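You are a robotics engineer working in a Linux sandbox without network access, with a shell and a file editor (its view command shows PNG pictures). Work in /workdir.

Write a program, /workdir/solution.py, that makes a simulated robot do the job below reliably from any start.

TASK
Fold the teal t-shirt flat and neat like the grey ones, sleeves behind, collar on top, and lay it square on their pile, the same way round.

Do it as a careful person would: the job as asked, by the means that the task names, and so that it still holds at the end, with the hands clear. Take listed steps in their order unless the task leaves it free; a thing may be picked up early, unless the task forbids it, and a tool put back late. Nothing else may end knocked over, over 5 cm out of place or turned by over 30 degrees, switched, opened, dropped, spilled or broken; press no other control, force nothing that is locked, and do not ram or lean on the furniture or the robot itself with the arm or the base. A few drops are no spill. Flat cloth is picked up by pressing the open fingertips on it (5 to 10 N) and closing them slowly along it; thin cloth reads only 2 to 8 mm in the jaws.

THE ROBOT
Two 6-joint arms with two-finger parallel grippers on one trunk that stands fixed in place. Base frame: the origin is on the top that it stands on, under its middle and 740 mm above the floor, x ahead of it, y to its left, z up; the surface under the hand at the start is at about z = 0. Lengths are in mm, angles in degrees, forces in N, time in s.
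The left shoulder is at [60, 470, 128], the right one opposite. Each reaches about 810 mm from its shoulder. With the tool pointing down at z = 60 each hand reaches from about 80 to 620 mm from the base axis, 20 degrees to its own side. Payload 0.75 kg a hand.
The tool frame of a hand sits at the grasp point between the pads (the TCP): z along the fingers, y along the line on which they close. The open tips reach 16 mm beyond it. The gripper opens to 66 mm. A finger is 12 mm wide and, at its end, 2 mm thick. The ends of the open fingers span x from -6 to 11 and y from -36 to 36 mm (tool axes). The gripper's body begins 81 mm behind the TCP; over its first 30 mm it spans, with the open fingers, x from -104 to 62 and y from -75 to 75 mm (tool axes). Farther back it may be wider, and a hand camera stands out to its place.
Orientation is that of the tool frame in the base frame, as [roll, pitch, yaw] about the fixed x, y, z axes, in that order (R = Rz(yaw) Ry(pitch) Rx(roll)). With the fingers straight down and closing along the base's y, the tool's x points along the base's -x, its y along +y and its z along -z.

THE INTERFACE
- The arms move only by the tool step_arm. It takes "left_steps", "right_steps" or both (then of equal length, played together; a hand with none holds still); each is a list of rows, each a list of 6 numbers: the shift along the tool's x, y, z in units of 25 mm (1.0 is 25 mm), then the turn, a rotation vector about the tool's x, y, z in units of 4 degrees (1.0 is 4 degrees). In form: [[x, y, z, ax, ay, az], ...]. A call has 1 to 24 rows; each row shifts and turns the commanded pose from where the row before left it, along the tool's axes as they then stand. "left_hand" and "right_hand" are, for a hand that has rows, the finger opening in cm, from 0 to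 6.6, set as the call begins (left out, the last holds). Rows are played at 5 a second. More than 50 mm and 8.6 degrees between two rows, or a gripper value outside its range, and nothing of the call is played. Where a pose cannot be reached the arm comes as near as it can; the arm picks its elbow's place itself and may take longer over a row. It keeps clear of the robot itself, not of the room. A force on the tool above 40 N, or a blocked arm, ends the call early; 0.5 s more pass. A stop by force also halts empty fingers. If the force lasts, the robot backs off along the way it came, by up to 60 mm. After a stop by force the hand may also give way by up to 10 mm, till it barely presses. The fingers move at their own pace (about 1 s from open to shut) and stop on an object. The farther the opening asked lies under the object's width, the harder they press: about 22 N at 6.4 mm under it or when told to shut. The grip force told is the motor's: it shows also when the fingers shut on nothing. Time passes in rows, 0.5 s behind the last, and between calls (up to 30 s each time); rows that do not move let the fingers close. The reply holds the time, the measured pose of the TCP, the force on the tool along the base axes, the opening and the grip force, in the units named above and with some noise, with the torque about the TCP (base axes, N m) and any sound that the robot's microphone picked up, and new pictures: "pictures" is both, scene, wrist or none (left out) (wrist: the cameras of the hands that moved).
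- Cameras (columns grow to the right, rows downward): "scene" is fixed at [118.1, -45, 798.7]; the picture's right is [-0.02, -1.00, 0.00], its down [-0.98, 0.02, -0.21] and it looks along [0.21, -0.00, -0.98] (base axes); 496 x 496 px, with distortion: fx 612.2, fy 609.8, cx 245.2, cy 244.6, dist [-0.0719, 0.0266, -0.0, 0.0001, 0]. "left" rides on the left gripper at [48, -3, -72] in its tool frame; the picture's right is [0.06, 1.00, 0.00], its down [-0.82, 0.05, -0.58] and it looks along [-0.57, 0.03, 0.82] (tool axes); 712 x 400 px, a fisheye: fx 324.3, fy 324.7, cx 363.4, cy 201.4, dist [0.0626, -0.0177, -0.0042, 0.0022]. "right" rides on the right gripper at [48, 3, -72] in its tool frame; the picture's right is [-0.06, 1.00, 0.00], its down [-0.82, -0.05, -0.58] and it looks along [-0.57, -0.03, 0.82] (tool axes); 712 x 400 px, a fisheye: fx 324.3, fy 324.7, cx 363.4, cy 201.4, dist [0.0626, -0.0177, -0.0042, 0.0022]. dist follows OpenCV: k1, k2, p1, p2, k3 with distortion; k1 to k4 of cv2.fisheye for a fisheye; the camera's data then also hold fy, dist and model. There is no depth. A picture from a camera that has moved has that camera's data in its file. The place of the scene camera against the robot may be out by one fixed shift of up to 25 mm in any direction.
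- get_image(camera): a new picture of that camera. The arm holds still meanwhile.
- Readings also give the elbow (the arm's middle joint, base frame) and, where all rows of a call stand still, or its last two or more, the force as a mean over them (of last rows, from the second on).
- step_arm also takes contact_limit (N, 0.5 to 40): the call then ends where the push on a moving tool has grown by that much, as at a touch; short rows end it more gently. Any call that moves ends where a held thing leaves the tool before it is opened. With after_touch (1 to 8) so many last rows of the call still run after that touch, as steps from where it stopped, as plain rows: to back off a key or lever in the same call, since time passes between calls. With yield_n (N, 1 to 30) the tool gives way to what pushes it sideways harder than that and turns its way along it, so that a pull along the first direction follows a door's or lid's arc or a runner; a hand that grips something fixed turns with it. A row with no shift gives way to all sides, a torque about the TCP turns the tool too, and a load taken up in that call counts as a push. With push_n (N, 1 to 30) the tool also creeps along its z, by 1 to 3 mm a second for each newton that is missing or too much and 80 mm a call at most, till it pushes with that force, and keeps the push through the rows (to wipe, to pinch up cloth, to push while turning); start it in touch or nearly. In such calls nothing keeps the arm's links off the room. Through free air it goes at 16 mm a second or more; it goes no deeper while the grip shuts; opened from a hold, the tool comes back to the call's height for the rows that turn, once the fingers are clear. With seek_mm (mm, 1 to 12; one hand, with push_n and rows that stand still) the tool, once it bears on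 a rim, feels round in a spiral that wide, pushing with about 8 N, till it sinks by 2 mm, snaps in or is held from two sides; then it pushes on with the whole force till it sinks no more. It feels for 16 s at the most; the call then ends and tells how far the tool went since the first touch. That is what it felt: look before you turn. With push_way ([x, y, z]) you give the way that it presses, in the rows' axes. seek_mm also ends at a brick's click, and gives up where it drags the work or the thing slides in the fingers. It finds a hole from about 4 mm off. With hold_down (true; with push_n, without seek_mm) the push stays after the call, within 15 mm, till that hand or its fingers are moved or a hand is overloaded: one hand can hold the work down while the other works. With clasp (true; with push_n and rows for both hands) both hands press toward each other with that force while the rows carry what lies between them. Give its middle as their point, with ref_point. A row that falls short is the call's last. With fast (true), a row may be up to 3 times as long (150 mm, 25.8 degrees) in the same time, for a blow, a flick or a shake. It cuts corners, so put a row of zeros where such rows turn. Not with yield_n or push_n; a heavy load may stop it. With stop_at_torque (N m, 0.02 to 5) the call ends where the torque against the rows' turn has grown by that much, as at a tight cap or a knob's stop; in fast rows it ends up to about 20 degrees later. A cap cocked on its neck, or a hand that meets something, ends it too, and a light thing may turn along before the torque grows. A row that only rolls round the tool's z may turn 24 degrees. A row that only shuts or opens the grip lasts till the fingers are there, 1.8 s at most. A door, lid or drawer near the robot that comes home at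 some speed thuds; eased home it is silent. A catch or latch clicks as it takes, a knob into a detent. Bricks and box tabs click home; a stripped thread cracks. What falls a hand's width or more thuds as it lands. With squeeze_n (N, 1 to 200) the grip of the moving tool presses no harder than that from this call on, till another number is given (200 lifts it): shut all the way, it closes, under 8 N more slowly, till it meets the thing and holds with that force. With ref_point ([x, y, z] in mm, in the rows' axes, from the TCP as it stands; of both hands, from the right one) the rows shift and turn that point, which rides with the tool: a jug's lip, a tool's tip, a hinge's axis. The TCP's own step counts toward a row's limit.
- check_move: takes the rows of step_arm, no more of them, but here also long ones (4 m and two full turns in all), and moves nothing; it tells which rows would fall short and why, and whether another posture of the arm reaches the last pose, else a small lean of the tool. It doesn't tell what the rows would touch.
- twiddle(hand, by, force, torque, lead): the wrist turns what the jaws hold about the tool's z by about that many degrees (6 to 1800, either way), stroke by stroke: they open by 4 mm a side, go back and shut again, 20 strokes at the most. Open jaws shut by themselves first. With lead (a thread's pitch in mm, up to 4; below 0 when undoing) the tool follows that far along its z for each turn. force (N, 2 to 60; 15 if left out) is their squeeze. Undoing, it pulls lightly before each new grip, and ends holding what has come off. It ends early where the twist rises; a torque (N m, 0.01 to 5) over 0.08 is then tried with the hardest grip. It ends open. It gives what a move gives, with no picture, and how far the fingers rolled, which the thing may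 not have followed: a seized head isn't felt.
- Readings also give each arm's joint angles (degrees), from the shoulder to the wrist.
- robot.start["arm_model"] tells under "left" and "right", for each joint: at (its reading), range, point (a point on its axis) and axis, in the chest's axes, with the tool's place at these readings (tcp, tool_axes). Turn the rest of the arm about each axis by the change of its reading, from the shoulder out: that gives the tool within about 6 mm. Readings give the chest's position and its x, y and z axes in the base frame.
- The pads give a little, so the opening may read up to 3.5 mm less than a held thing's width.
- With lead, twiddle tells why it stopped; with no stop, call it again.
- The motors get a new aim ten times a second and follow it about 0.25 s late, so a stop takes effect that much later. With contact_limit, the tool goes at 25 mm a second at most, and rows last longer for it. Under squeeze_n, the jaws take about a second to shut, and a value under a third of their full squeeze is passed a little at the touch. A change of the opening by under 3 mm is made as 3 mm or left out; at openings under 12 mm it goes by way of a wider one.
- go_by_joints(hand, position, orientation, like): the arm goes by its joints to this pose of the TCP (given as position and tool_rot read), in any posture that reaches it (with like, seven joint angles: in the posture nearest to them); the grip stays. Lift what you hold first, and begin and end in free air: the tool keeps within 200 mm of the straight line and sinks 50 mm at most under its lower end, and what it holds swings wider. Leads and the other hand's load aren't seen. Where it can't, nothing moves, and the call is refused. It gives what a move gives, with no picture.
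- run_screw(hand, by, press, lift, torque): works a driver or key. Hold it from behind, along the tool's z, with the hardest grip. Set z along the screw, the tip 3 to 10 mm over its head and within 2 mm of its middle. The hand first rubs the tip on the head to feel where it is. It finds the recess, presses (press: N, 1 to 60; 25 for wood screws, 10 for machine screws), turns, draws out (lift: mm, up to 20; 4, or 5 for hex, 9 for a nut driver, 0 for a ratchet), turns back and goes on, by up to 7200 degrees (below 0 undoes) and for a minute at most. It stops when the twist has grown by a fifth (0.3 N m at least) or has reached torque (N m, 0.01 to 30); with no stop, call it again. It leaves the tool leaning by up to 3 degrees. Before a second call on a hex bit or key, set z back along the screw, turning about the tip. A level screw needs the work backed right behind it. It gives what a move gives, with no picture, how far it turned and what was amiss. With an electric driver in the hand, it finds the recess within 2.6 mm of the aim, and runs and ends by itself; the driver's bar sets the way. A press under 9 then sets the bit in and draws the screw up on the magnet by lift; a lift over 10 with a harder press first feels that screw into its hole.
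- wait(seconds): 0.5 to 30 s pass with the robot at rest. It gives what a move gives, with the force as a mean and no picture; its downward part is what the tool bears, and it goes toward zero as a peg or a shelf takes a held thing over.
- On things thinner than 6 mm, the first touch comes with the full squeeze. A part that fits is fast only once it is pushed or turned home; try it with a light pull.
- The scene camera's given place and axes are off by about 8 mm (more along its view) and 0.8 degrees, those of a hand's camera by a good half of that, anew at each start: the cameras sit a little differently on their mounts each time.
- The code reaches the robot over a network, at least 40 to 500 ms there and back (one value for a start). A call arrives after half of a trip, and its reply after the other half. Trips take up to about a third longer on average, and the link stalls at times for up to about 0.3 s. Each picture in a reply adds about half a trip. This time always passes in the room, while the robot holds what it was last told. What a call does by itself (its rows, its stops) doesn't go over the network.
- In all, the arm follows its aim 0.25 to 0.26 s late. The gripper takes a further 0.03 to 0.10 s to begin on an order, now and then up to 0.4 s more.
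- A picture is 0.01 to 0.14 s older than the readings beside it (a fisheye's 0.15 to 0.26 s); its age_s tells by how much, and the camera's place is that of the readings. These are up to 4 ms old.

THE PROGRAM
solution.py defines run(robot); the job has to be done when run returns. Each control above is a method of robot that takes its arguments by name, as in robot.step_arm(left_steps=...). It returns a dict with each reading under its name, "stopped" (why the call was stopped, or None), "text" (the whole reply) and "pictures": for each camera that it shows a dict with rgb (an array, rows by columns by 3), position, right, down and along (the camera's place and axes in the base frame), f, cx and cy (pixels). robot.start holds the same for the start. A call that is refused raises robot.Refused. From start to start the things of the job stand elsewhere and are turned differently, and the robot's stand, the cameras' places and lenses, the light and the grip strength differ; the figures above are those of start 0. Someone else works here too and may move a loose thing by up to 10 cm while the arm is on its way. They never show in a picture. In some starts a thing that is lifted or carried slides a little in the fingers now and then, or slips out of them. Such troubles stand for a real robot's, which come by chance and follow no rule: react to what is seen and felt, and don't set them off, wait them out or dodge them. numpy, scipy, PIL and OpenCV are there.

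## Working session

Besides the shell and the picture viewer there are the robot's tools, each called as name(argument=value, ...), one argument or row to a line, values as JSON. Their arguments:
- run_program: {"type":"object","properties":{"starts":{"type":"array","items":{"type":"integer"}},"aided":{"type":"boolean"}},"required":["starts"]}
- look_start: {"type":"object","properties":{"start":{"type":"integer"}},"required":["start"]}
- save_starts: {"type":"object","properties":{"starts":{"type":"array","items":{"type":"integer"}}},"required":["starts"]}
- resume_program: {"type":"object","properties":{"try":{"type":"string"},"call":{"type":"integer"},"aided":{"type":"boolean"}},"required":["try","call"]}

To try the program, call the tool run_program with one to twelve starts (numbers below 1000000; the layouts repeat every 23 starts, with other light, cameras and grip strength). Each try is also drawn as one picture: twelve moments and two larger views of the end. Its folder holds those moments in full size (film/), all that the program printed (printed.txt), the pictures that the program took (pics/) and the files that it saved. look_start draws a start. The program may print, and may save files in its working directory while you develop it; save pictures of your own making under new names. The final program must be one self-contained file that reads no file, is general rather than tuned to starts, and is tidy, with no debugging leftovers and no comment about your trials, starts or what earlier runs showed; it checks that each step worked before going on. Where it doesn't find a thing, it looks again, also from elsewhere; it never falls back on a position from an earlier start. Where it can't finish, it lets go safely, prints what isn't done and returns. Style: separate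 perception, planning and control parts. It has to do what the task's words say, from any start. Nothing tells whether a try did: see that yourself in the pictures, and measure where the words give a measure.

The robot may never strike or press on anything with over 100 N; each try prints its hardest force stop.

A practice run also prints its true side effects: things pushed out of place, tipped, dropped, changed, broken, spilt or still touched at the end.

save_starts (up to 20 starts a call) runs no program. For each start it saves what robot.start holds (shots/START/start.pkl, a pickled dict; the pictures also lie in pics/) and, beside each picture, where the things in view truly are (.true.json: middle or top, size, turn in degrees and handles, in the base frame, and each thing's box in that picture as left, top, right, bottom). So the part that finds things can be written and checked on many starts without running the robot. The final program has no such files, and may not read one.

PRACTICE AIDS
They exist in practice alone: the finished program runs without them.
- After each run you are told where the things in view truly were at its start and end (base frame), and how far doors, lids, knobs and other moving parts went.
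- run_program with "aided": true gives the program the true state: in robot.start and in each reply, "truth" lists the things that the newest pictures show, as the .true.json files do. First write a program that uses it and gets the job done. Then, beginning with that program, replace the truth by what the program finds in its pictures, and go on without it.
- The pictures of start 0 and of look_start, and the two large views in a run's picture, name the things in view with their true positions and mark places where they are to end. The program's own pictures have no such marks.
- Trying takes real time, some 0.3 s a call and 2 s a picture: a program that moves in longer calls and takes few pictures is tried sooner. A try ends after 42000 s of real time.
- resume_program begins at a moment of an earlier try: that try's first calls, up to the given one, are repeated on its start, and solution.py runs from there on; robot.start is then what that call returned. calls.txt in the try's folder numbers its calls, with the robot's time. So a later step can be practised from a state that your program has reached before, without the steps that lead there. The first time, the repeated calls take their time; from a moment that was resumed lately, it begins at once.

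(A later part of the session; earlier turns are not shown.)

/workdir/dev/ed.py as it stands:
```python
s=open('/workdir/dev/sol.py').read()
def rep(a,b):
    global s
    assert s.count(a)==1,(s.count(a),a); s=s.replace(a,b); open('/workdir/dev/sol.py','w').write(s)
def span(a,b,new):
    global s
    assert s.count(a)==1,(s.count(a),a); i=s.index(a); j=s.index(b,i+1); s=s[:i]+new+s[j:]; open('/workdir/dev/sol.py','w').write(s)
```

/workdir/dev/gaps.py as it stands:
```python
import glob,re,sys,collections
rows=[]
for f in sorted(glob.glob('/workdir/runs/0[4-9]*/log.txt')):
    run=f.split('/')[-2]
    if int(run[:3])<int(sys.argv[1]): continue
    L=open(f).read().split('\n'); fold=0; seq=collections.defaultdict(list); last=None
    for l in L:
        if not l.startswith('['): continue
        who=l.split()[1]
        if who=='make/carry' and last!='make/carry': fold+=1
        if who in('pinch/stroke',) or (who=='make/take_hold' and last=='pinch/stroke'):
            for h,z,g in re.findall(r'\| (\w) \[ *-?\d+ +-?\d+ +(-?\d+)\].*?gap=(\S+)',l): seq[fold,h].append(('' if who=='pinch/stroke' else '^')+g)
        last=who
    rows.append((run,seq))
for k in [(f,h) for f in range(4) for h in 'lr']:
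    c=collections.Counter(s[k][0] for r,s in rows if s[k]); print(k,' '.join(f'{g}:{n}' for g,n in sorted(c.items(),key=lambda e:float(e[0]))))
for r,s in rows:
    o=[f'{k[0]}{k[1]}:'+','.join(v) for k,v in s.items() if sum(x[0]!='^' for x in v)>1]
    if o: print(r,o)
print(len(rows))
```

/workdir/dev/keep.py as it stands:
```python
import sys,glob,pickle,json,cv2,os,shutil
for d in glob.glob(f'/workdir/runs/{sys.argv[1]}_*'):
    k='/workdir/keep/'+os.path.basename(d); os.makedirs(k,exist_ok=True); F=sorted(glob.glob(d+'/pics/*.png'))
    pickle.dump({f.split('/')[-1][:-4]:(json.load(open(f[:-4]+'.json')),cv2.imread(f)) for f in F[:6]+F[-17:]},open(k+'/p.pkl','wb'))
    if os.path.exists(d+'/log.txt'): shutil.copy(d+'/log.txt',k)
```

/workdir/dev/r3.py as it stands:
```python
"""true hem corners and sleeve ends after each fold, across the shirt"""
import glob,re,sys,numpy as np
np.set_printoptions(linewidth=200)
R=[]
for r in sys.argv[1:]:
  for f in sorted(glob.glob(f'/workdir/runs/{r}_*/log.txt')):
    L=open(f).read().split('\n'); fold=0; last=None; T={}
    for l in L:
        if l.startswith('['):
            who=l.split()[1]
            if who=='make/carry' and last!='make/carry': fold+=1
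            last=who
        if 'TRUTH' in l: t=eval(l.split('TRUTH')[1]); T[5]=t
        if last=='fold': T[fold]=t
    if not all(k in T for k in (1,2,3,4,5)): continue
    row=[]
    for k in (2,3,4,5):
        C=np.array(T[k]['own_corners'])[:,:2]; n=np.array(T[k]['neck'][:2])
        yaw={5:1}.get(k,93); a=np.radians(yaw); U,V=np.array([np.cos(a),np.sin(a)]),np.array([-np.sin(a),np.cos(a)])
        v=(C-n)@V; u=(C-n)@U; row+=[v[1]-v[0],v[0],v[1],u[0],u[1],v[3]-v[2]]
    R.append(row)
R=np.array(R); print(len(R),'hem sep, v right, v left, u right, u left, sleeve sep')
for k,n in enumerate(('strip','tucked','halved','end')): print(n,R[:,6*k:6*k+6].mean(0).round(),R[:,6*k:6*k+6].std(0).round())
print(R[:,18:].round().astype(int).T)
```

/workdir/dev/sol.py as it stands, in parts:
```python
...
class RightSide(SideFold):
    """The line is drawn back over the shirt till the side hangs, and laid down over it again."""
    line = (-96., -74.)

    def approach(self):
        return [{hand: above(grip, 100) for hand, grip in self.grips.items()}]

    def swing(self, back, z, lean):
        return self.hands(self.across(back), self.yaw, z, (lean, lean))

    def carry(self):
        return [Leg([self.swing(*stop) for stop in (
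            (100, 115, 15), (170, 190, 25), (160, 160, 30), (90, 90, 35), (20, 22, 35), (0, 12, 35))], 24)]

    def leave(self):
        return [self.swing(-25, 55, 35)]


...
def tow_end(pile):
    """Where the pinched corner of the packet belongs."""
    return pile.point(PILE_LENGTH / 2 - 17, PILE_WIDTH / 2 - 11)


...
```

run_program(
  starts=[244,254,267,290,224,233,256,257,258,259,260,261],
  aided=true,
)

```text
start 244: the program ran to its end; ended at 182 s after 114 calls; force stops 0; side effects: none; picture: runs/066_start244/film.png
truly, at the start (base frame, mm): teal t-shirt middle [342.0, -54.0, 2.0], its own corners (two of the hem, then the upper outer ends) [[622.0, -204.0, 2.0], [578.0, 158.0, 3.0], [183.0, 203.0, 2.0], [249.0, -342.0, 3.0]], the middle of its top edge [120.0, -81.0, 2.0], 100% lying open; folded grey t-shirt middle [430.0, 358.0, 31.0], turned 91.0 degrees; folded grey t-shirt middle [422.0, 353.0, 10.0], turned 89.0 degrees
truly, at the end (base frame, mm): teal t-shirt middle [443.0, 363.0, 56.0], its own corners (two of the hem, then the upper outer ends) [[385.0, 341.0, 59.0], [363.0, 395.0, 53.0], [397.0, 313.0, 64.0], [388.0, 393.0, 60.0]], the middle of its top edge [324.0, 362.0, 44.0], 28% lying open; folded grey t-shirt middle [440.0, 365.0, 31.0], turned 91.0 degrees; folded grey t-shirt middle [424.0, 355.0, 10.0], turned 89.0 degrees
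The shirt is folded and lies on the pile.

start 254: the program ran to its end; ended at 214 s after 112 calls; force stops 0; side effects: none; picture: runs/066_start254/film.png
truly, at the start (base frame, mm): teal t-shirt middle [304.0, -76.0, 2.0], its own corners (two of the hem, then the upper outer ends) [[555.0, -270.0, 2.0], [572.0, 95.0, 3.0], [190.0, 204.0, 3.0], [165.0, -344.0, 3.0]], the middle of its top edge [80.0, -65.0, 2.0], 100% lying open; folded grey t-shirt middle [430.0, 408.0, 31.0], turned 91.0 degrees; folded grey t-shirt middle [422.0, 403.0, 10.0], turned 89.0 degrees
truly, at the end (base frame, mm): teal t-shirt middle [432.0, 403.0, 56.0], its own corners (two of the hem, then the upper outer ends) [[372.0, 390.0, 54.0], [376.0, 427.0, 52.0], [384.0, 355.0, 54.0], [400.0, 449.0, 55.0]], the middle of its top edge [318.0, 411.0, 50.0], 26% lying open; folded grey t-shirt middle [431.0, 408.0, 31.0], turned 91.0 degrees; folded grey t-shirt middle [422.0, 403.0, 10.0], turned 89.0 degrees
The shirt is folded and lies on the pile.

start 267: the program ran to its end; ended at 187 s after 113 calls; force stops 0; side effects: none; picture: runs/066_start267/film.png
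truly, at the start (base frame, mm): teal t-shirt middle [342.0, -54.0, 2.0], its own corners (two of the hem, then the upper outer ends) [[622.0, -204.0, 2.0], [578.0, 158.0, 3.0], [183.0, 203.0, 2.0], [249.0, -342.0, 3.0]], the middle of its top edge [120.0, -81.0, 2.0], 100% lying open; folded grey t-shirt middle [430.0, 358.0, 31.0], turned 91.0 degrees; folded grey t-shirt middle [422.0, 353.0, 10.0], turned 89.0 degrees
truly, at the end (base frame, mm): teal t-shirt middle [443.0, 358.0, 54.0], its own corners (two of the hem, then the upper outer ends) [[374.0, 339.0, 53.0], [325.0, 391.0, 51.0], [412.0, 309.0, 51.0], [396.0, 398.0, 54.0]], the middle of its top edge [324.0, 346.0, 49.0], 27% lying open; folded grey t-shirt middle [431.0, 358.0, 31.0], turned 91.0 degrees; folded grey t-shirt middle [422.0, 353.0, 10.0], turned 89.0 degrees
The shirt is folded and lies on the pile.

start 290: the program ran to its end; ended at 230 s after 135 calls; force stops 0; side effects: none; picture: runs/066_start290/film.png
truly, at the start (base frame, mm): teal t-shirt middle [342.0, -54.0, 2.0], its own corners (two of the hem, then the upper outer ends) [[622.0, -204.0, 2.0], [578.0, 158.0, 3.0], [183.0, 203.0, 2.0], [249.0, -342.0, 3.0]], the middle of its top edge [120.0, -81.0, 2.0], 100% lying open; folded grey t-shirt middle [430.0, 358.0, 31.0], turned 91.0 degrees; folded grey t-shirt middle [422.0, 353.0, 10.0], turned 89.0 degrees
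truly, at the end (base frame, mm): teal t-shirt middle [442.0, 360.0, 55.0], its own corners (two of the hem, then the upper outer ends) [[380.0, 346.0, 51.0], [311.0, 388.0, 54.0], [413.0, 314.0, 58.0], [390.0, 402.0, 58.0]], the middle of its top edge [331.0, 363.0, 56.0], 26% lying open; folded grey t-shirt middle [430.0, 358.0, 31.0], turned 91.0 degrees; folded grey t-shirt middle [422.0, 353.0, 10.0], turned 89.0 degrees
variant FORCE=[('LeftSide','left'),('RightSide','right')]
The shirt is folded and lies on the pile.

start 224: the program ran to its end; ended at 272 s after 126 calls; force stops 0; side effects: none; picture: runs/066_start224/film.png
truly, at the start (base frame, mm): teal t-shirt middle [304.0, -27.0, 2.0], its own corners (two of the hem, then the upper outer ends) [[555.0, -220.0, 2.0], [571.0, 144.0, 3.0], [189.0, 253.0, 3.0], [165.0, -295.0, 3.0]], the middle of its top edge [80.0, -17.0, 2.0], 100% lying open; folded grey t-shirt middle [430.0, 458.0, 31.0], turned 91.0 degrees; folded grey t-shirt middle [422.0, 453.0, 10.0], turned 89.0 degrees
truly, at the end (base frame, mm): teal t-shirt middle [432.0, 453.0, 54.0], its own corners (two of the hem, then the upper outer ends) [[322.0, 458.0, 49.0], [303.0, 476.0, 54.0], [398.0, 401.0, 53.0], [379.0, 513.0, 55.0]], the middle of its top edge [321.0, 448.0, 54.0], 26% lying open; folded grey t-shirt middle [431.0, 458.0, 31.0], turned 91.0 degrees; folded grey t-shirt middle [422.0, 453.0, 10.0], turned 89.0 degrees
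variant FORCE=[('RightSide','left'),('HalfFold','right')]
The shirt is folded and lies on the pile.

start 233: the program ran to its end; ended at 193 s after 103 calls; force stops 0; side effects: none; picture: runs/066_start233/film.png
truly, at the start (base frame, mm): teal t-shirt middle [334.0, -75.0, 2.0], its own corners (two of the hem, then the upper outer ends) [[620.0, -213.0, 2.0], [561.0, 147.0, 3.0], [165.0, 176.0, 3.0], [253.0, -366.0, 3.0]], the middle of its top edge [113.0, -111.0, 2.0], 100% lying open; folded grey t-shirt middle [430.0, 408.0, 31.0], turned 91.0 degrees; folded grey t-shirt middle [422.0, 403.0, 10.0], turned 89.0 degrees
truly, at the end (base frame, mm): teal t-shirt middle [444.0, 409.0, 56.0], its own corners (two of the hem, then the upper outer ends) [[410.0, 397.0, 60.0], [388.0, 456.0, 52.0], [382.0, 375.0, 56.0], [396.0, 474.0, 56.0]], the middle of its top edge [327.0, 401.0, 45.0], 26% lying open; folded grey t-shirt middle [444.0, 416.0, 31.0], turned 92.0 degrees; folded grey t-shirt middle [425.0, 405.0, 10.0], turned 89.0 degrees
The shirt is folded and lies on the pile.

start 256: the program ran to its end; ended at 196 s after 103 calls; force stops 0; side effects: none; picture: runs/066_start256/film.png
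truly, at the start (base frame, mm): teal t-shirt middle [334.0, -75.0, 2.0], its own corners (two of the hem, then the upper outer ends) [[620.0, -213.0, 2.0], [561.0, 147.0, 3.0], [165.0, 176.0, 3.0], [253.0, -366.0, 3.0]], the middle of its top edge [113.0, -111.0, 2.0], 100% lying open; folded grey t-shirt middle [430.0, 408.0, 31.0], turned 91.0 degrees; folded grey t-shirt middle [422.0, 403.0, 10.0], turned 89.0 degrees
truly, at the end (base frame, mm): teal t-shirt middle [428.0, 408.0, 55.0], its own corners (two of the hem, then the upper outer ends) [[322.0, 389.0, 58.0], [340.0, 442.0, 55.0], [378.0, 370.0, 53.0], [392.0, 464.0, 54.0]], the middle of its top edge [307.0, 406.0, 50.0], 26% lying open; folded grey t-shirt middle [431.0, 408.0, 31.0], turned 91.0 degrees; folded grey t-shirt middle [422.0, 403.0, 10.0], turned 89.0 degrees
The shirt is folded and lies on the pile.

start 257: the program ran to its end; ended at 191 s after 102 calls; force stops 0; side effects: none; picture: runs/066_start257/film.png
truly, at the start (base frame, mm): teal t-shirt middle [327.0, -57.0, 2.0], its own corners (two of the hem, then the upper outer ends) [[592.0, -232.0, 2.0], [581.0, 132.0, 3.0], [193.0, 213.0, 3.0], [208.0, -335.0, 3.0]], the middle of its top edge [103.0, -64.0, 2.0], 100% lying open; folded grey t-shirt middle [430.0, 408.0, 31.0], turned 91.0 degrees; folded grey t-shirt middle [422.0, 403.0, 10.0], turned 89.0 degrees
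truly, at the end (base frame, mm): teal t-shirt middle [434.0, 405.0, 55.0], its own corners (two of the hem, then the upper outer ends) [[390.0, 414.0, 51.0], [356.0, 451.0, 53.0], [381.0, 348.0, 59.0], [376.0, 446.0, 55.0]], the middle of its top edge [312.0, 386.0, 38.0], 26% lying open; folded grey t-shirt middle [434.0, 410.0, 31.0], turned 91.0 degrees; folded grey t-shirt middle [422.0, 403.0, 10.0], turned 89.0 degrees
The shirt is folded and lies on the pile.

start 258: the program ran to its end; ended at 174 s after 106 calls; force stops 0; side effects: none; picture: runs/066_start258/film.png
truly, at the start (base frame, mm): teal t-shirt middle [343.0, -106.0, 2.0], its own corners (two of the hem, then the upper outer ends) [[628.0, -247.0, 2.0], [572.0, 113.0, 3.0], [176.0, 145.0, 3.0], [260.0, -397.0, 3.0]], the middle of its top edge [122.0, -141.0, 2.0], 100% lying open; folded grey t-shirt middle [430.0, 358.0, 31.0], turned 91.0 degrees; folded grey t-shirt middle [422.0, 353.0, 10.0], turned 89.0 degrees
truly, at the end (base frame, mm): teal t-shirt middle [435.0, 364.0, 55.0], its own corners (two of the hem, then the upper outer ends) [[405.0, 355.0, 59.0], [325.0, 381.0, 52.0], [379.0, 323.0, 67.0], [395.0, 405.0, 54.0]], the middle of its top edge [321.0, 355.0, 49.0], 25% lying open; folded grey t-shirt middle [440.0, 366.0, 31.0], turned 92.0 degrees; folded grey t-shirt middle [424.0, 355.0, 10.0], turned 89.0 degrees
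The shirt is folded and lies on the pile.

start 259: the program ran to its end; ended at 240 s after 112 calls; force stops 0; side effects: none; picture: runs/066_start259/film.png
truly, at the start (base frame, mm): teal t-shirt middle [290.0, -62.0, 2.0], its own corners (two of the hem, then the upper outer ends) [[597.0, -145.0, 2.0], [473.0, 198.0, 3.0], [78.0, 153.0, 3.0], [265.0, -363.0, 3.0]], the middle of its top edge [80.0, -138.0, 2.0], 100% lying open; folded grey t-shirt middle [430.0, 408.0, 31.0], turned 91.0 degrees; folded grey t-shirt middle [422.0, 403.0, 10.0], turned 89.0 degrees
truly, at the end (base frame, mm): teal t-shirt middle [456.0, 412.0, 57.0], its own corners (two of the hem, then the upper outer ends) [[431.0, 389.0, 63.0], [362.0, 434.0, 57.0], [402.0, 378.0, 64.0], [409.0, 448.0, 54.0]], the middle of its top edge [342.0, 411.0, 46.0], 26% lying open; folded grey t-shirt middle [447.0, 420.0, 31.0], turned 91.0 degrees; folded grey t-shirt middle [424.0, 405.0, 10.0], turned 89.0 degrees
variant FORCE=[('RightSide','left')]
The shirt is folded and lies on the pile.

start 260: the program ran to its end; ended at 173 s after 101 calls; force stops 0; side effects: none; picture: runs/066_start260/film.png
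truly, at the start (base frame, mm): teal t-shirt middle [329.0, -67.0, 2.0], its own corners (two of the hem, then the upper outer ends) [[609.0, -216.0, 2.0], [564.0, 146.0, 3.0], [169.0, 189.0, 3.0], [237.0, -355.0, 3.0]], the middle of its top edge [107.0, -95.0, 2.0], 100% lying open; folded grey t-shirt middle [430.0, 408.0, 31.0], turned 91.0 degrees; folded grey t-shirt middle [422.0, 403.0, 10.0], turned 89.0 degrees
truly, at the end (base frame, mm): teal t-shirt middle [435.0, 410.0, 56.0], its own corners (two of the hem, then the upper outer ends) [[369.0, 393.0, 51.0], [335.0, 423.0, 55.0], [392.0, 357.0, 51.0], [394.0, 453.0, 58.0]], the middle of its top edge [316.0, 404.0, 44.0], 25% lying open; folded grey t-shirt middle [431.0, 408.0, 31.0], turned 91.0 degrees; folded grey t-shirt middle [422.0, 403.0, 10.0], turned 89.0 degrees
The shirt is folded and lies on the pile.

start 261: the program ran to its end; ended at 207 s after 103 calls; force stops 0; side effects: none; picture: runs/066_start261/film.png
truly, at the start (base frame, mm): teal t-shirt middle [293.0, -80.0, 2.0], its own corners (two of the hem, then the upper outer ends) [[580.0, -216.0, 2.0], [519.0, 143.0, 3.0], [122.0, 170.0, 3.0], [214.0, -371.0, 3.0]], the middle of its top edge [72.0, -117.0, 2.0], 100% lying open; folded grey t-shirt middle [430.0, 408.0, 31.0], turned 91.0 degrees; folded grey t-shirt middle [422.0, 403.0, 10.0], turned 89.0 degrees
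truly, at the end (base frame, mm): teal t-shirt middle [460.0, 420.0, 55.0], its own corners (two of the hem, then the upper outer ends) [[400.0, 413.0, 49.0], [373.0, 458.0, 61.0], [418.0, 377.0, 57.0], [410.0, 477.0, 55.0]], the middle of its top edge [343.0, 433.0, 49.0], 27% lying open; folded grey t-shirt middle [452.0, 422.0, 31.0], turned 91.0 degrees; folded grey t-shirt middle [422.0, 404.0, 10.0], turned 89.0 degrees
The shirt is folded and lies on the pile.
```

```bash
cd /workdir && cp dev/sol_064.py solution.py; python3 dev/keep.py 066; python3 dev/ev2.py 066; python3 dev/r3.py 066 | head -6; python3 dev/gaps.py 66 | tail -n +9
```

```text
066    224 near   5 far   7 left  -2 right  11 249x223 turn  4 | near  105 -117 far  101 -101 | out  7  6 | drag  1 ok
066    233 near   3 far   1 left   3 right   4 247x223 turn  0 | near  109 -112 far   93 -102 | out  8  8 | drag 16 ok
066    244 near  10 far  13 left   7 right  18 258x235 turn  3 | near  109 -126 far  111 -107 | out  5  4 | drag 12 ok
066    254 near  10 far  -3 left   2 right   8 251x226 turn  0 | near  109 -116 far   99 -103 | out  7  9 | drag  1 ok
066    256 near  15 far  -5 left   5 right  -5 252x211 turn -2 | near  112 -100 far  101  -99 | out  4  5 | drag  1 ok
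066    257 near  12 far   0 left  -3 right   8 255x218 turn  2 | near  102 -113 far  102 -108 | out  2  2 | drag  4 ok
066    258 near  13 far  -6 left   0 right   0 251x216 turn  0 | near  108 -108 far  108 -101 | out  2  2 | drag 12 ok
066    259 near   1 far  10 left   0 right  14 249x232 turn  2 | near  108 -119 far  105 -113 | out  2  4 | drag 20 ok
066    260 near   3 far   4 left   1 right  -4 251x208 turn  1 | near  105 -103 far  105  -94 | out  5  3 | drag  1 ok
066    261 near   4 far  17 left   9 right   2 260x229 turn  1 | near  117 -106 far  113 -105 | out  2  4 | drag 26 ok
066    267 near   2 far  17 left   4 right  15 256x228 turn  2 | near  106 -123 far  111 -105 | out  3  5 | drag  1 ok
066    290 near   1 far  18 left   9 right   5 251x231 turn  3 | near  117 -113 far  114  -98 | out  5  6 | drag  0 ok
mean [   7.    6.    3.    7.  253.  224.    2.  109. -113.  105. -103.    5.
    5.] 
sd   [5. 8. 4. 7. 4. 8. 2. 4. 7. 6. 5. 2. 2.]
12 hem sep, v right, v left, u right, u left, sleeve sep
strip [ 37.  -9.  29. 469. 471. 103.] [18. 22. 18.  4.  6. 17.]
tucked [ 41.  -5.  37. 292. 297. 103.] [12. 21. 17. 10. 12. 17.]
halved [51.  1. 52. 74. 43. 94.] [14. 16. 16. 17. 19. 11.]
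end [42. -9. 33. 56. 23. 92.] [12. 15. 14. 26. 26. 11.]
[[ 18  59  54  37  53  38  27  46  31  45  53  43]
066_start224 ['1l:3.4,^3.4,4.0,^4.0', '3r:7.0,^6.7,7.0,^6.9']
066_start244 ['1l:2.4,3.6,^3.6']
066_start254 ['2l:4.7,6.0,^5.7']
066_start259 ['1l:3.4,^3.4,5.5,^5.5']
066_start267 ['1l:2.2,3.4,^3.4']
066_start290 ['0l:3.0,^3.0,3.8,^3.8', '1l:2.3,3.4,^3.4,^3.4', '1r:4.2,^4.2,5.3,^5.3']
12
```

View /workdir/tmp/o.png

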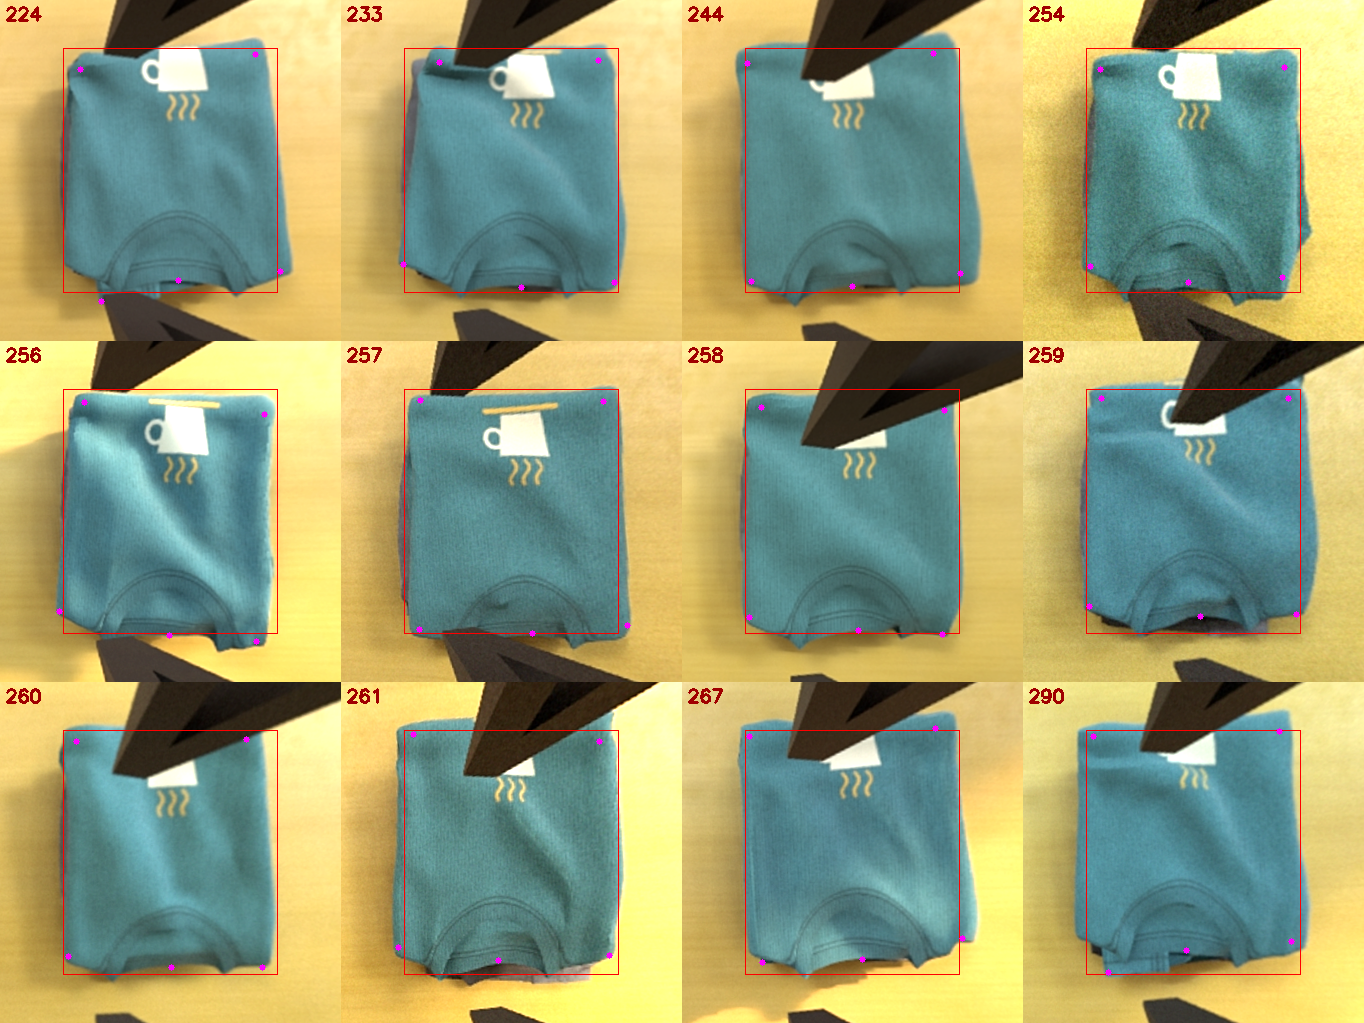

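```bash
cd /workdir && PYTHONPATH=dev python3 - <<'E'
from ed import *
rep("line = (-96., -74.)","line = (-94., -74.)")
rep("PILE_WIDTH / 2 - 11)","PILE_WIDTH / 2 - 10)")
E
cp dev/sol.py solution.py; cp dev/sol.py dev/sol_067.py; python3 -c "import solution"; awk 'length>120{print FNR": "length}' solution.py; python3 -m pyflakes solution.py 2>&1 | head -3
```

```text
python3.13: No module named pyflakes
```

run_program(
  starts=[262,263,264,265,266,313,268,269,270,271,272,273],
  aided=false,
)

```text
start 262: the program ran to its end; ended at 222 s after 117 calls; force stops 0; side effects: none; picture: runs/067_start262/film.png
truly, at the start (base frame, mm): teal t-shirt middle [307.0, -28.0, 2.0], its own corners (two of the hem, then the upper outer ends) [[571.0, -204.0, 2.0], [562.0, 161.0, 3.0], [173.0, 243.0, 3.0], [187.0, -306.0, 3.0]], the middle of its top edge [83.0, -34.0, 2.0], 100% lying open; folded grey t-shirt middle [430.0, 458.0, 31.0], turned 91.0 degrees; folded grey t-shirt middle [422.0, 453.0, 10.0], turned 89.0 degrees
truly, at the end (base frame, mm): teal t-shirt middle [442.0, 461.0, 55.0], its own corners (two of the hem, then the upper outer ends) [[379.0, 453.0, 53.0], [315.0, 468.0, 54.0], [390.0, 416.0, 54.0], [390.0, 528.0, 56.0]], the middle of its top edge [335.0, 455.0, 53.0], 25% lying open; folded grey t-shirt middle [431.0, 458.0, 31.0], turned 91.0 degrees; folded grey t-shirt middle [422.0, 453.0, 10.0], turned 89.0 degrees
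The shirt is folded and lies on the pile.

start 263: the program ran to its end; ended at 224 s after 110 calls; force stops 0; side effects: none; picture: runs/067_start263/film.png
truly, at the start (base frame, mm): teal t-shirt middle [296.0, -45.0, 2.0], its own corners (two of the hem, then the upper outer ends) [[599.0, -139.0, 2.0], [488.0, 208.0, 3.0], [92.0, 178.0, 2.0], [260.0, -345.0, 3.0]], the middle of its top edge [83.0, -113.0, 2.0], 100% lying open; folded grey t-shirt middle [430.0, 408.0, 31.0], turned 91.0 degrees; folded grey t-shirt middle [422.0, 403.0, 10.0], turned 89.0 degrees
truly, at the end (base frame, mm): teal t-shirt middle [452.0, 412.0, 56.0], its own corners (two of the hem, then the upper outer ends) [[406.0, 401.0, 52.0], [387.0, 487.0, 50.0], [399.0, 375.0, 63.0], [397.0, 454.0, 57.0]], the middle of its top edge [332.0, 402.0, 41.0], 27% lying open; folded grey t-shirt middle [449.0, 422.0, 31.0], turned 89.0 degrees; folded grey t-shirt middle [422.0, 404.0, 10.0], turned 89.0 degrees
The shirt is folded and lies on the pile.

start 264: the program ran to its end; ended at 191 s after 105 calls; force stops 0; side effects: none; picture: runs/067_start264/film.png
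truly, at the start (base frame, mm): teal t-shirt middle [319.0, -80.0, 2.0], its own corners (two of the hem, then the upper outer ends) [[572.0, -271.0, 2.0], [585.0, 93.0, 3.0], [202.0, 199.0, 3.0], [183.0, -350.0, 3.0]], the middle of its top edge [95.0, -72.0, 2.0], 100% lying open; folded grey t-shirt middle [430.0, 408.0, 31.0], turned 91.0 degrees; folded grey t-shirt middle [422.0, 403.0, 10.0], turned 89.0 degrees
truly, at the end (base frame, mm): teal t-shirt middle [439.0, 409.0, 55.0], its own corners (two of the hem, then the upper outer ends) [[384.0, 417.0, 51.0], [367.0, 447.0, 56.0], [395.0, 352.0, 56.0], [393.0, 459.0, 55.0]], the middle of its top edge [324.0, 398.0, 50.0], 24% lying open; folded grey t-shirt middle [437.0, 412.0, 31.0], turned 90.0 degrees; folded grey t-shirt middle [422.0, 404.0, 10.0], turned 89.0 degrees
The shirt is folded and lies on the pile.

start 265: the program ran to its end; ended at 174 s after 105 calls; force stops 0; side effects: none; picture: runs/067_start265/film.png
truly, at the start (base frame, mm): teal t-shirt middle [334.0, -126.0, 2.0], its own corners (two of the hem, then the upper outer ends) [[613.0, -277.0, 2.0], [571.0, 85.0, 3.0], [177.0, 132.0, 3.0], [240.0, -413.0, 3.0]], the middle of its top edge [111.0, -152.0, 2.0], 100% lying open; folded grey t-shirt middle [430.0, 358.0, 31.0], turned 91.0 degrees; folded grey t-shirt middle [422.0, 353.0, 10.0], turned 89.0 degrees
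truly, at the end (base frame, mm): teal t-shirt middle [431.0, 368.0, 55.0], its own corners (two of the hem, then the upper outer ends) [[361.0, 375.0, 51.0], [307.0, 402.0, 52.0], [378.0, 320.0, 56.0], [397.0, 416.0, 54.0]], the middle of its top edge [321.0, 353.0, 61.0], 25% lying open; folded grey t-shirt middle [430.0, 358.0, 31.0], turned 91.0 degrees; folded grey t-shirt middle [422.0, 353.0, 10.0], turned 89.0 degrees
The shirt is folded and lies on the pile.

start 266: the program ran to its end; ended at 179 s after 103 calls; force stops 0; side effects: none; picture: runs/067_start266/film.png
truly, at the start (base frame, mm): teal t-shirt middle [319.0, -33.0, 2.0], its own corners (two of the hem, then the upper outer ends) [[577.0, -217.0, 2.0], [580.0, 147.0, 3.0], [194.0, 242.0, 3.0], [190.0, -306.0, 3.0]], the middle of its top edge [95.0, -31.0, 2.0], 100% lying open; folded grey t-shirt middle [430.0, 408.0, 31.0], turned 91.0 degrees; folded grey t-shirt middle [422.0, 403.0, 10.0], turned 89.0 degrees
truly, at the end (base frame, mm): teal t-shirt middle [436.0, 404.0, 55.0], its own corners (two of the hem, then the upper outer ends) [[369.0, 403.0, 55.0], [324.0, 419.0, 51.0], [392.0, 351.0, 56.0], [389.0, 454.0, 54.0]], the middle of its top edge [316.0, 397.0, 46.0], 25% lying open; folded grey t-shirt middle [432.0, 409.0, 31.0], turned 91.0 degrees; folded grey t-shirt middle [422.0, 403.0, 10.0], turned 89.0 degrees
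The shirt is folded and lies on the pile.

start 313: the program ran to its end; ended at 180 s after 109 calls; force stops 0; side effects: none; picture: runs/067_start313/film.png
truly, at the start (base frame, mm): teal t-shirt middle [342.0, -54.0, 2.0], its own corners (two of the hem, then the upper outer ends) [[622.0, -204.0, 2.0], [578.0, 158.0, 3.0], [183.0, 203.0, 2.0], [249.0, -342.0, 3.0]], the middle of its top edge [120.0, -81.0, 2.0], 100% lying open; folded grey t-shirt middle [430.0, 358.0, 31.0], turned 91.0 degrees; folded grey t-shirt middle [422.0, 353.0, 10.0], turned 89.0 degrees
truly, at the end (base frame, mm): teal t-shirt middle [440.0, 359.0, 54.0], its own corners (two of the hem, then the upper outer ends) [[395.0, 335.0, 51.0], [319.0, 394.0, 50.0], [400.0, 306.0, 56.0], [398.0, 407.0, 54.0]], the middle of its top edge [326.0, 348.0, 48.0], 26% lying open; folded grey t-shirt middle [430.0, 358.0, 31.0], turned 91.0 degrees; folded grey t-shirt middle [422.0, 353.0, 10.0], turned 89.0 degrees
The shirt is folded and lies on the pile.

start 268: the program ran to its end; ended at 167 s after 103 calls; force stops 0; side effects: none; picture: runs/067_start268/film.png
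truly, at the start (base frame, mm): teal t-shirt middle [295.0, -73.0, 2.0], its own corners (two of the hem, then the upper outer ends) [[590.0, -190.0, 2.0], [506.0, 164.0, 3.0], [108.0, 164.0, 3.0], [235.0, -369.0, 3.0]], the middle of its top edge [77.0, -125.0, 2.0], 100% lying open; folded grey t-shirt middle [430.0, 408.0, 31.0], turned 91.0 degrees; folded grey t-shirt middle [422.0, 403.0, 10.0], turned 89.0 degrees
truly, at the end (base frame, mm): teal t-shirt middle [430.0, 413.0, 54.0], its own corners (two of the hem, then the upper outer ends) [[363.0, 404.0, 61.0], [316.0, 457.0, 51.0], [393.0, 371.0, 52.0], [385.0, 456.0, 54.0]], the middle of its top edge [312.0, 423.0, 45.0], 27% lying open; folded grey t-shirt middle [435.0, 412.0, 31.0], turned 90.0 degrees; folded grey t-shirt middle [422.0, 404.0, 10.0], turned 89.0 degrees
The shirt is folded and lies on the pile.

start 269: the program ran to its end; ended at 180 s after 103 calls; force stops 0; side effects: none; picture: runs/067_start269/film.png
truly, at the start (base frame, mm): teal t-shirt middle [336.0, -10.0, 2.0], its own corners (two of the hem, then the upper outer ends) [[602.0, -184.0, 2.0], [589.0, 180.0, 3.0], [200.0, 260.0, 3.0], [218.0, -289.0, 3.0]], the middle of its top edge [112.0, -18.0, 2.0], 100% lying open; folded grey t-shirt middle [430.0, 458.0, 31.0], turned 91.0 degrees; folded grey t-shirt middle [422.0, 453.0, 10.0], turned 89.0 degrees
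truly, at the end (base frame, mm): teal t-shirt middle [441.0, 460.0, 55.0], its own corners (two of the hem, then the upper outer ends) [[375.0, 464.0, 57.0], [391.0, 515.0, 58.0], [384.0, 431.0, 57.0], [395.0, 523.0, 64.0]], the middle of its top edge [327.0, 461.0, 45.0], 26% lying open; folded grey t-shirt middle [433.0, 460.0, 31.0], turned 91.0 degrees; folded grey t-shirt middle [422.0, 453.0, 10.0], turned 89.0 degrees
The shirt is folded and lies on the pile.

start 270: the program ran to its end; ended at 210 s after 104 calls; force stops 0; side effects: none; picture: runs/067_start270/film.png
truly, at the start (base frame, mm): teal t-shirt middle [304.0, -27.0, 2.0], its own corners (two of the hem, then the upper outer ends) [[555.0, -220.0, 2.0], [571.0, 144.0, 3.0], [189.0, 253.0, 3.0], [165.0, -295.0, 3.0]], the middle of its top edge [80.0, -17.0, 2.0], 100% lying open; folded grey t-shirt middle [430.0, 458.0, 31.0], turned 91.0 degrees; folded grey t-shirt middle [422.0, 453.0, 10.0], turned 89.0 degrees
truly, at the end (base frame, mm): teal t-shirt middle [432.0, 456.0, 54.0], its own corners (two of the hem, then the upper outer ends) [[359.0, 425.0, 59.0], [312.0, 452.0, 54.0], [378.0, 414.0, 53.0], [393.0, 509.0, 54.0]], the middle of its top edge [322.0, 463.0, 54.0], 27% lying open; folded grey t-shirt middle [431.0, 458.0, 31.0], turned 91.0 degrees; folded grey t-shirt middle [422.0, 453.0, 10.0], turned 89.0 degrees
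The shirt is folded and lies on the pile.

start 271: the program ran to its end; ended at 199 s after 101 calls; force stops 0; side effects: none; picture: runs/067_start271/film.png
truly, at the start (base frame, mm): teal t-shirt middle [316.0, -45.0, 2.0], its own corners (two of the hem, then the upper outer ends) [[591.0, -203.0, 2.0], [558.0, 160.0, 3.0], [165.0, 217.0, 3.0], [215.0, -330.0, 3.0]], the middle of its top edge [93.0, -65.0, 2.0], 100% lying open; folded grey t-shirt middle [430.0, 408.0, 31.0], turned 91.0 degrees; folded grey t-shirt middle [422.0, 403.0, 10.0], turned 89.0 degrees
truly, at the end (base frame, mm): teal t-shirt middle [438.0, 413.0, 55.0], its own corners (two of the hem, then the upper outer ends) [[399.0, 412.0, 62.0], [321.0, 452.0, 53.0], [380.0, 376.0, 65.0], [390.0, 456.0, 60.0]], the middle of its top edge [326.0, 408.0, 49.0], 26% lying open; folded grey t-shirt middle [440.0, 415.0, 31.0], turned 90.0 degrees; folded grey t-shirt middle [424.0, 405.0, 10.0], turned 88.0 degrees
The shirt is folded and lies on the pile.

start 272: the program ran to its end; ended at 185 s after 105 calls; force stops 0; side effects: none; picture: runs/067_start272/film.png
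truly, at the start (base frame, mm): teal t-shirt middle [287.0, 52.0, 2.0], its own corners (two of the hem, then the upper outer ends) [[572.0, -88.0, 2.0], [515.0, 273.0, 3.0], [119.0, 302.0, 3.0], [205.0, -239.0, 3.0]], the middle of its top edge [66.0, 16.0, 2.0], 100% lying open; folded grey t-shirt middle [430.0, 508.0, 31.0], turned 91.0 degrees; folded grey t-shirt middle [422.0, 503.0, 10.0], turned 89.0 degrees
truly, at the end (base frame, mm): teal t-shirt middle [439.0, 510.0, 55.0], its own corners (two of the hem, then the upper outer ends) [[351.0, 496.0, 51.0], [353.0, 567.0, 53.0], [406.0, 448.0, 51.0], [378.0, 556.0, 55.0]], the middle of its top edge [310.0, 498.0, 40.0], 26% lying open; folded grey t-shirt middle [431.0, 508.0, 31.0], turned 91.0 degrees; folded grey t-shirt middle [422.0, 503.0, 10.0], turned 89.0 degrees
The shirt is folded and lies on the pile.

start 273: the program ran to its end; ended at 189 s after 105 calls; force stops 0; side effects: none; picture: runs/067_start273/film.png
truly, at the start (base frame, mm): teal t-shirt middle [310.0, -43.0, 2.0], its own corners (two of the hem, then the upper outer ends) [[591.0, -191.0, 2.0], [544.0, 171.0, 3.0], [149.0, 213.0, 3.0], [220.0, -332.0, 3.0]], the middle of its top edge [88.0, -72.0, 2.0], 100% lying open; folded grey t-shirt middle [380.0, 408.0, 31.0], turned 91.0 degrees; folded grey t-shirt middle [372.0, 403.0, 10.0], turned 89.0 degrees
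truly, at the end (base frame, mm): teal t-shirt middle [390.0, 407.0, 56.0], its own corners (two of the hem, then the upper outer ends) [[347.0, 405.0, 58.0], [280.0, 430.0, 52.0], [331.0, 362.0, 70.0], [338.0, 460.0, 55.0]], the middle of its top edge [277.0, 390.0, 47.0], 25% lying open; folded grey t-shirt middle [394.0, 418.0, 31.0], turned 93.0 degrees; folded grey t-shirt middle [375.0, 405.0, 10.0], turned 89.0 degrees
The shirt is folded and lies on the pile.
```

```bash
cd /workdir && python3 dev/keep.py 067; python3 dev/ev2.py 067 > /dev/null
```

```text
(no output)
```

View /workdir/tmp/o.png

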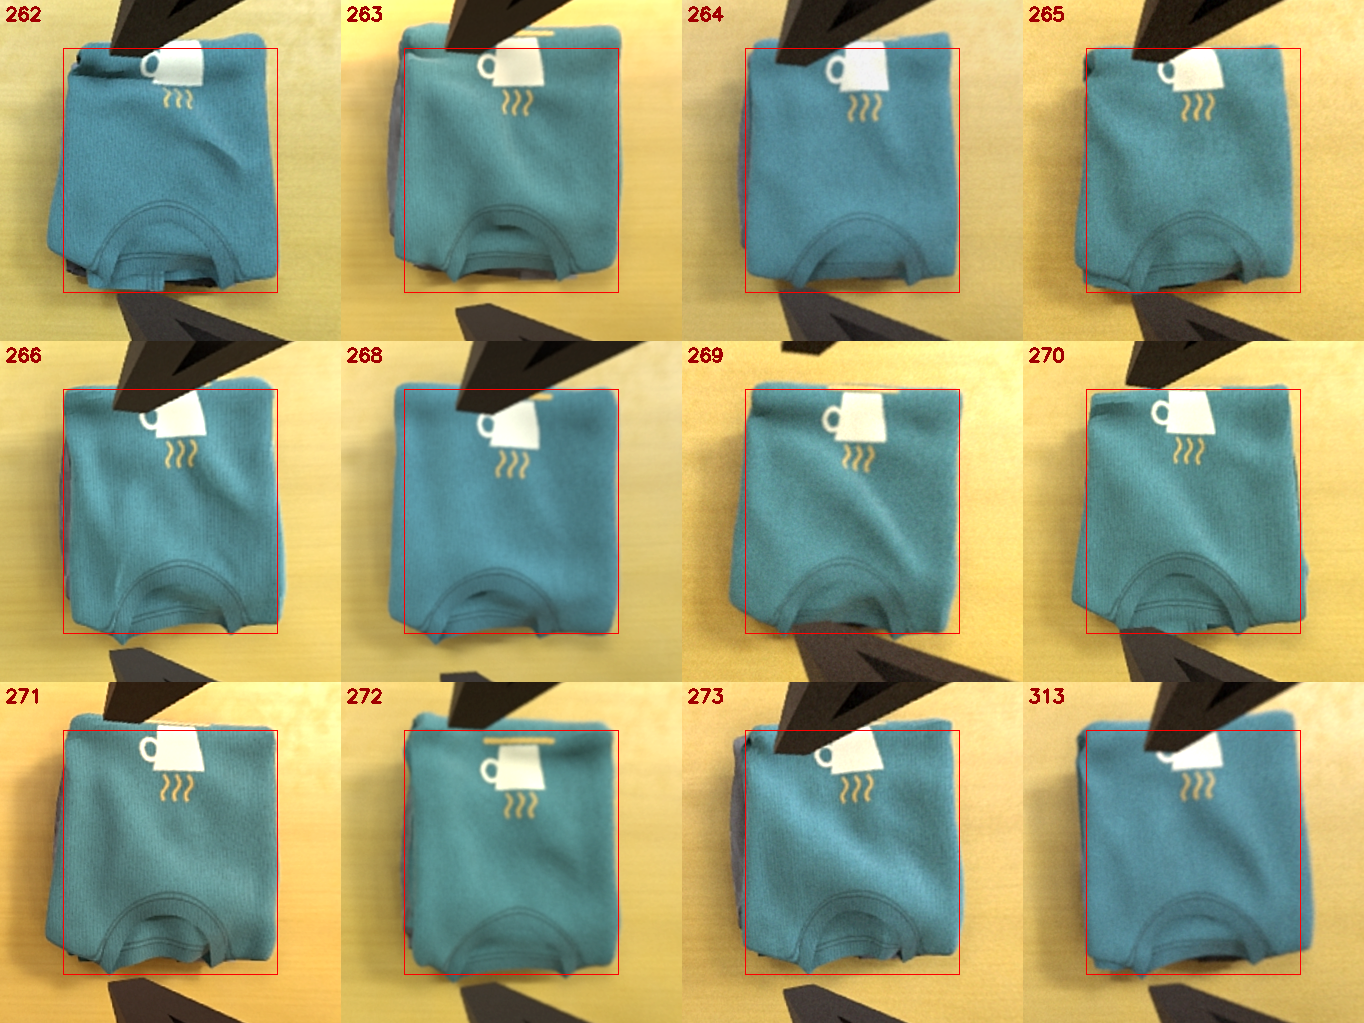

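```bash
cd /workdir && cat >> tmp/slab.txt <<E
067 262 1 0 0
067 263 19 14 -2
067 264 7 4 -1
067 266 2 1 0
067 268 5 4 -1
067 269 3 2 0
067 270 1 0 0
067 271 10 7 -1
067 272 1 0 0
067 273 14 10 2
E
python3 dev/ev2.py 067; cmp solution.py runs/067_start262/solution.py && echo same; grep -n -E "open\(|truth|print\(|pickle|/workdir" solution.py; for d in runs/067_*; do echo -n "${d##*start}:$(ls $d/pics/*_scene.png | wc -l)/$(ls $d/pics/*_left.png | wc -l)/$(ls $d/pics/*_right.png | wc -l) "; done
```

```text
067    262 near  -2 far  11 left  14 right  -1 248x227 turn  3 | near  122 -106 far  104  -94 | out 11  9 | drag  1 ok
067    263 near   6 far   5 left  -8 right  16 252x224 turn  1 | near   99 -122 far   97 -119 | out  3  2 | drag 23 ok
067    264 near   1 far   8 left  -7 right   0 245x210 turn  3 | near  100 -108 far  100 -100 | out  5  2 | drag  8 ok
067    265 near   1 far   1 left   9 right -10 245x214 turn  0 | near  117  -97 far  106  -92 | out  7  2 | drag  0 ok
067    266 near  11 far   8 left  -3 right   6 256x213 turn  2 | near  100 -114 far  103 -101 | out  4  2 | drag  2 ok
067    268 near  14 far  -2 left   7 right   2 255x224 turn  0 | near  114 -110 far  112 -107 | out  2  2 | drag  6 ok
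067    269 near   6 far   2 left  11 right   2 249x222 turn -2 | near  119 -104 far  104 -107 | out  4  3 | drag  3 ok
067    270 near   1 far   1 left  12 right   4 244x232 turn  0 | near  119 -112 far  105  -97 | out 11  9 | drag  1 ok
067    271 near   9 far   4 left   6 right   6 255x227 turn -3 | near  113 -112 far   98 -110 | out  6  2 | drag 12 ok
067    272 near   6 far  14 left  -1 right  -1 264x209 turn  0 | near  103 -106 far  100 -100 | out  4  3 | drag  1 ok
067    273 near  10 far  -7 left  -5 right  10 247x220 turn  0 | near  102 -118 far   96 -113 | out  5  3 | drag 17 ok
067    313 near   1 far  17 left   7 right   9 254x225 turn  3 | near  107 -117 far  114 -105 | out  3  1 | drag  0 ok
mean [   5.    5.    4.    4.  252.  221.    1.  110. -110.  103. -104.    6.
    4.] 
sd   [5. 7. 8. 7. 6. 7. 2. 8. 7. 5. 8. 3. 2.]
same
843:    def by_its_print(self, shirt):
871:        seen = dict.fromkeys(('scene', *HANDS), self.by_its_print(shirt))
1030:        print('The shirt is folded and lies on the pile.')
1032:        print(f'Not done: {trouble}.')
1036:            print('The hands could not be drawn clear.')
262:5/14/15 263:5/15/17 264:5/13/16 265:5/13/16 266:5/12/16 268:5/12/16 269:5/12/16 270:5/13/12 271:5/12/15 272:5/14/12 273:5/13/16 313:5/14/14 
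```

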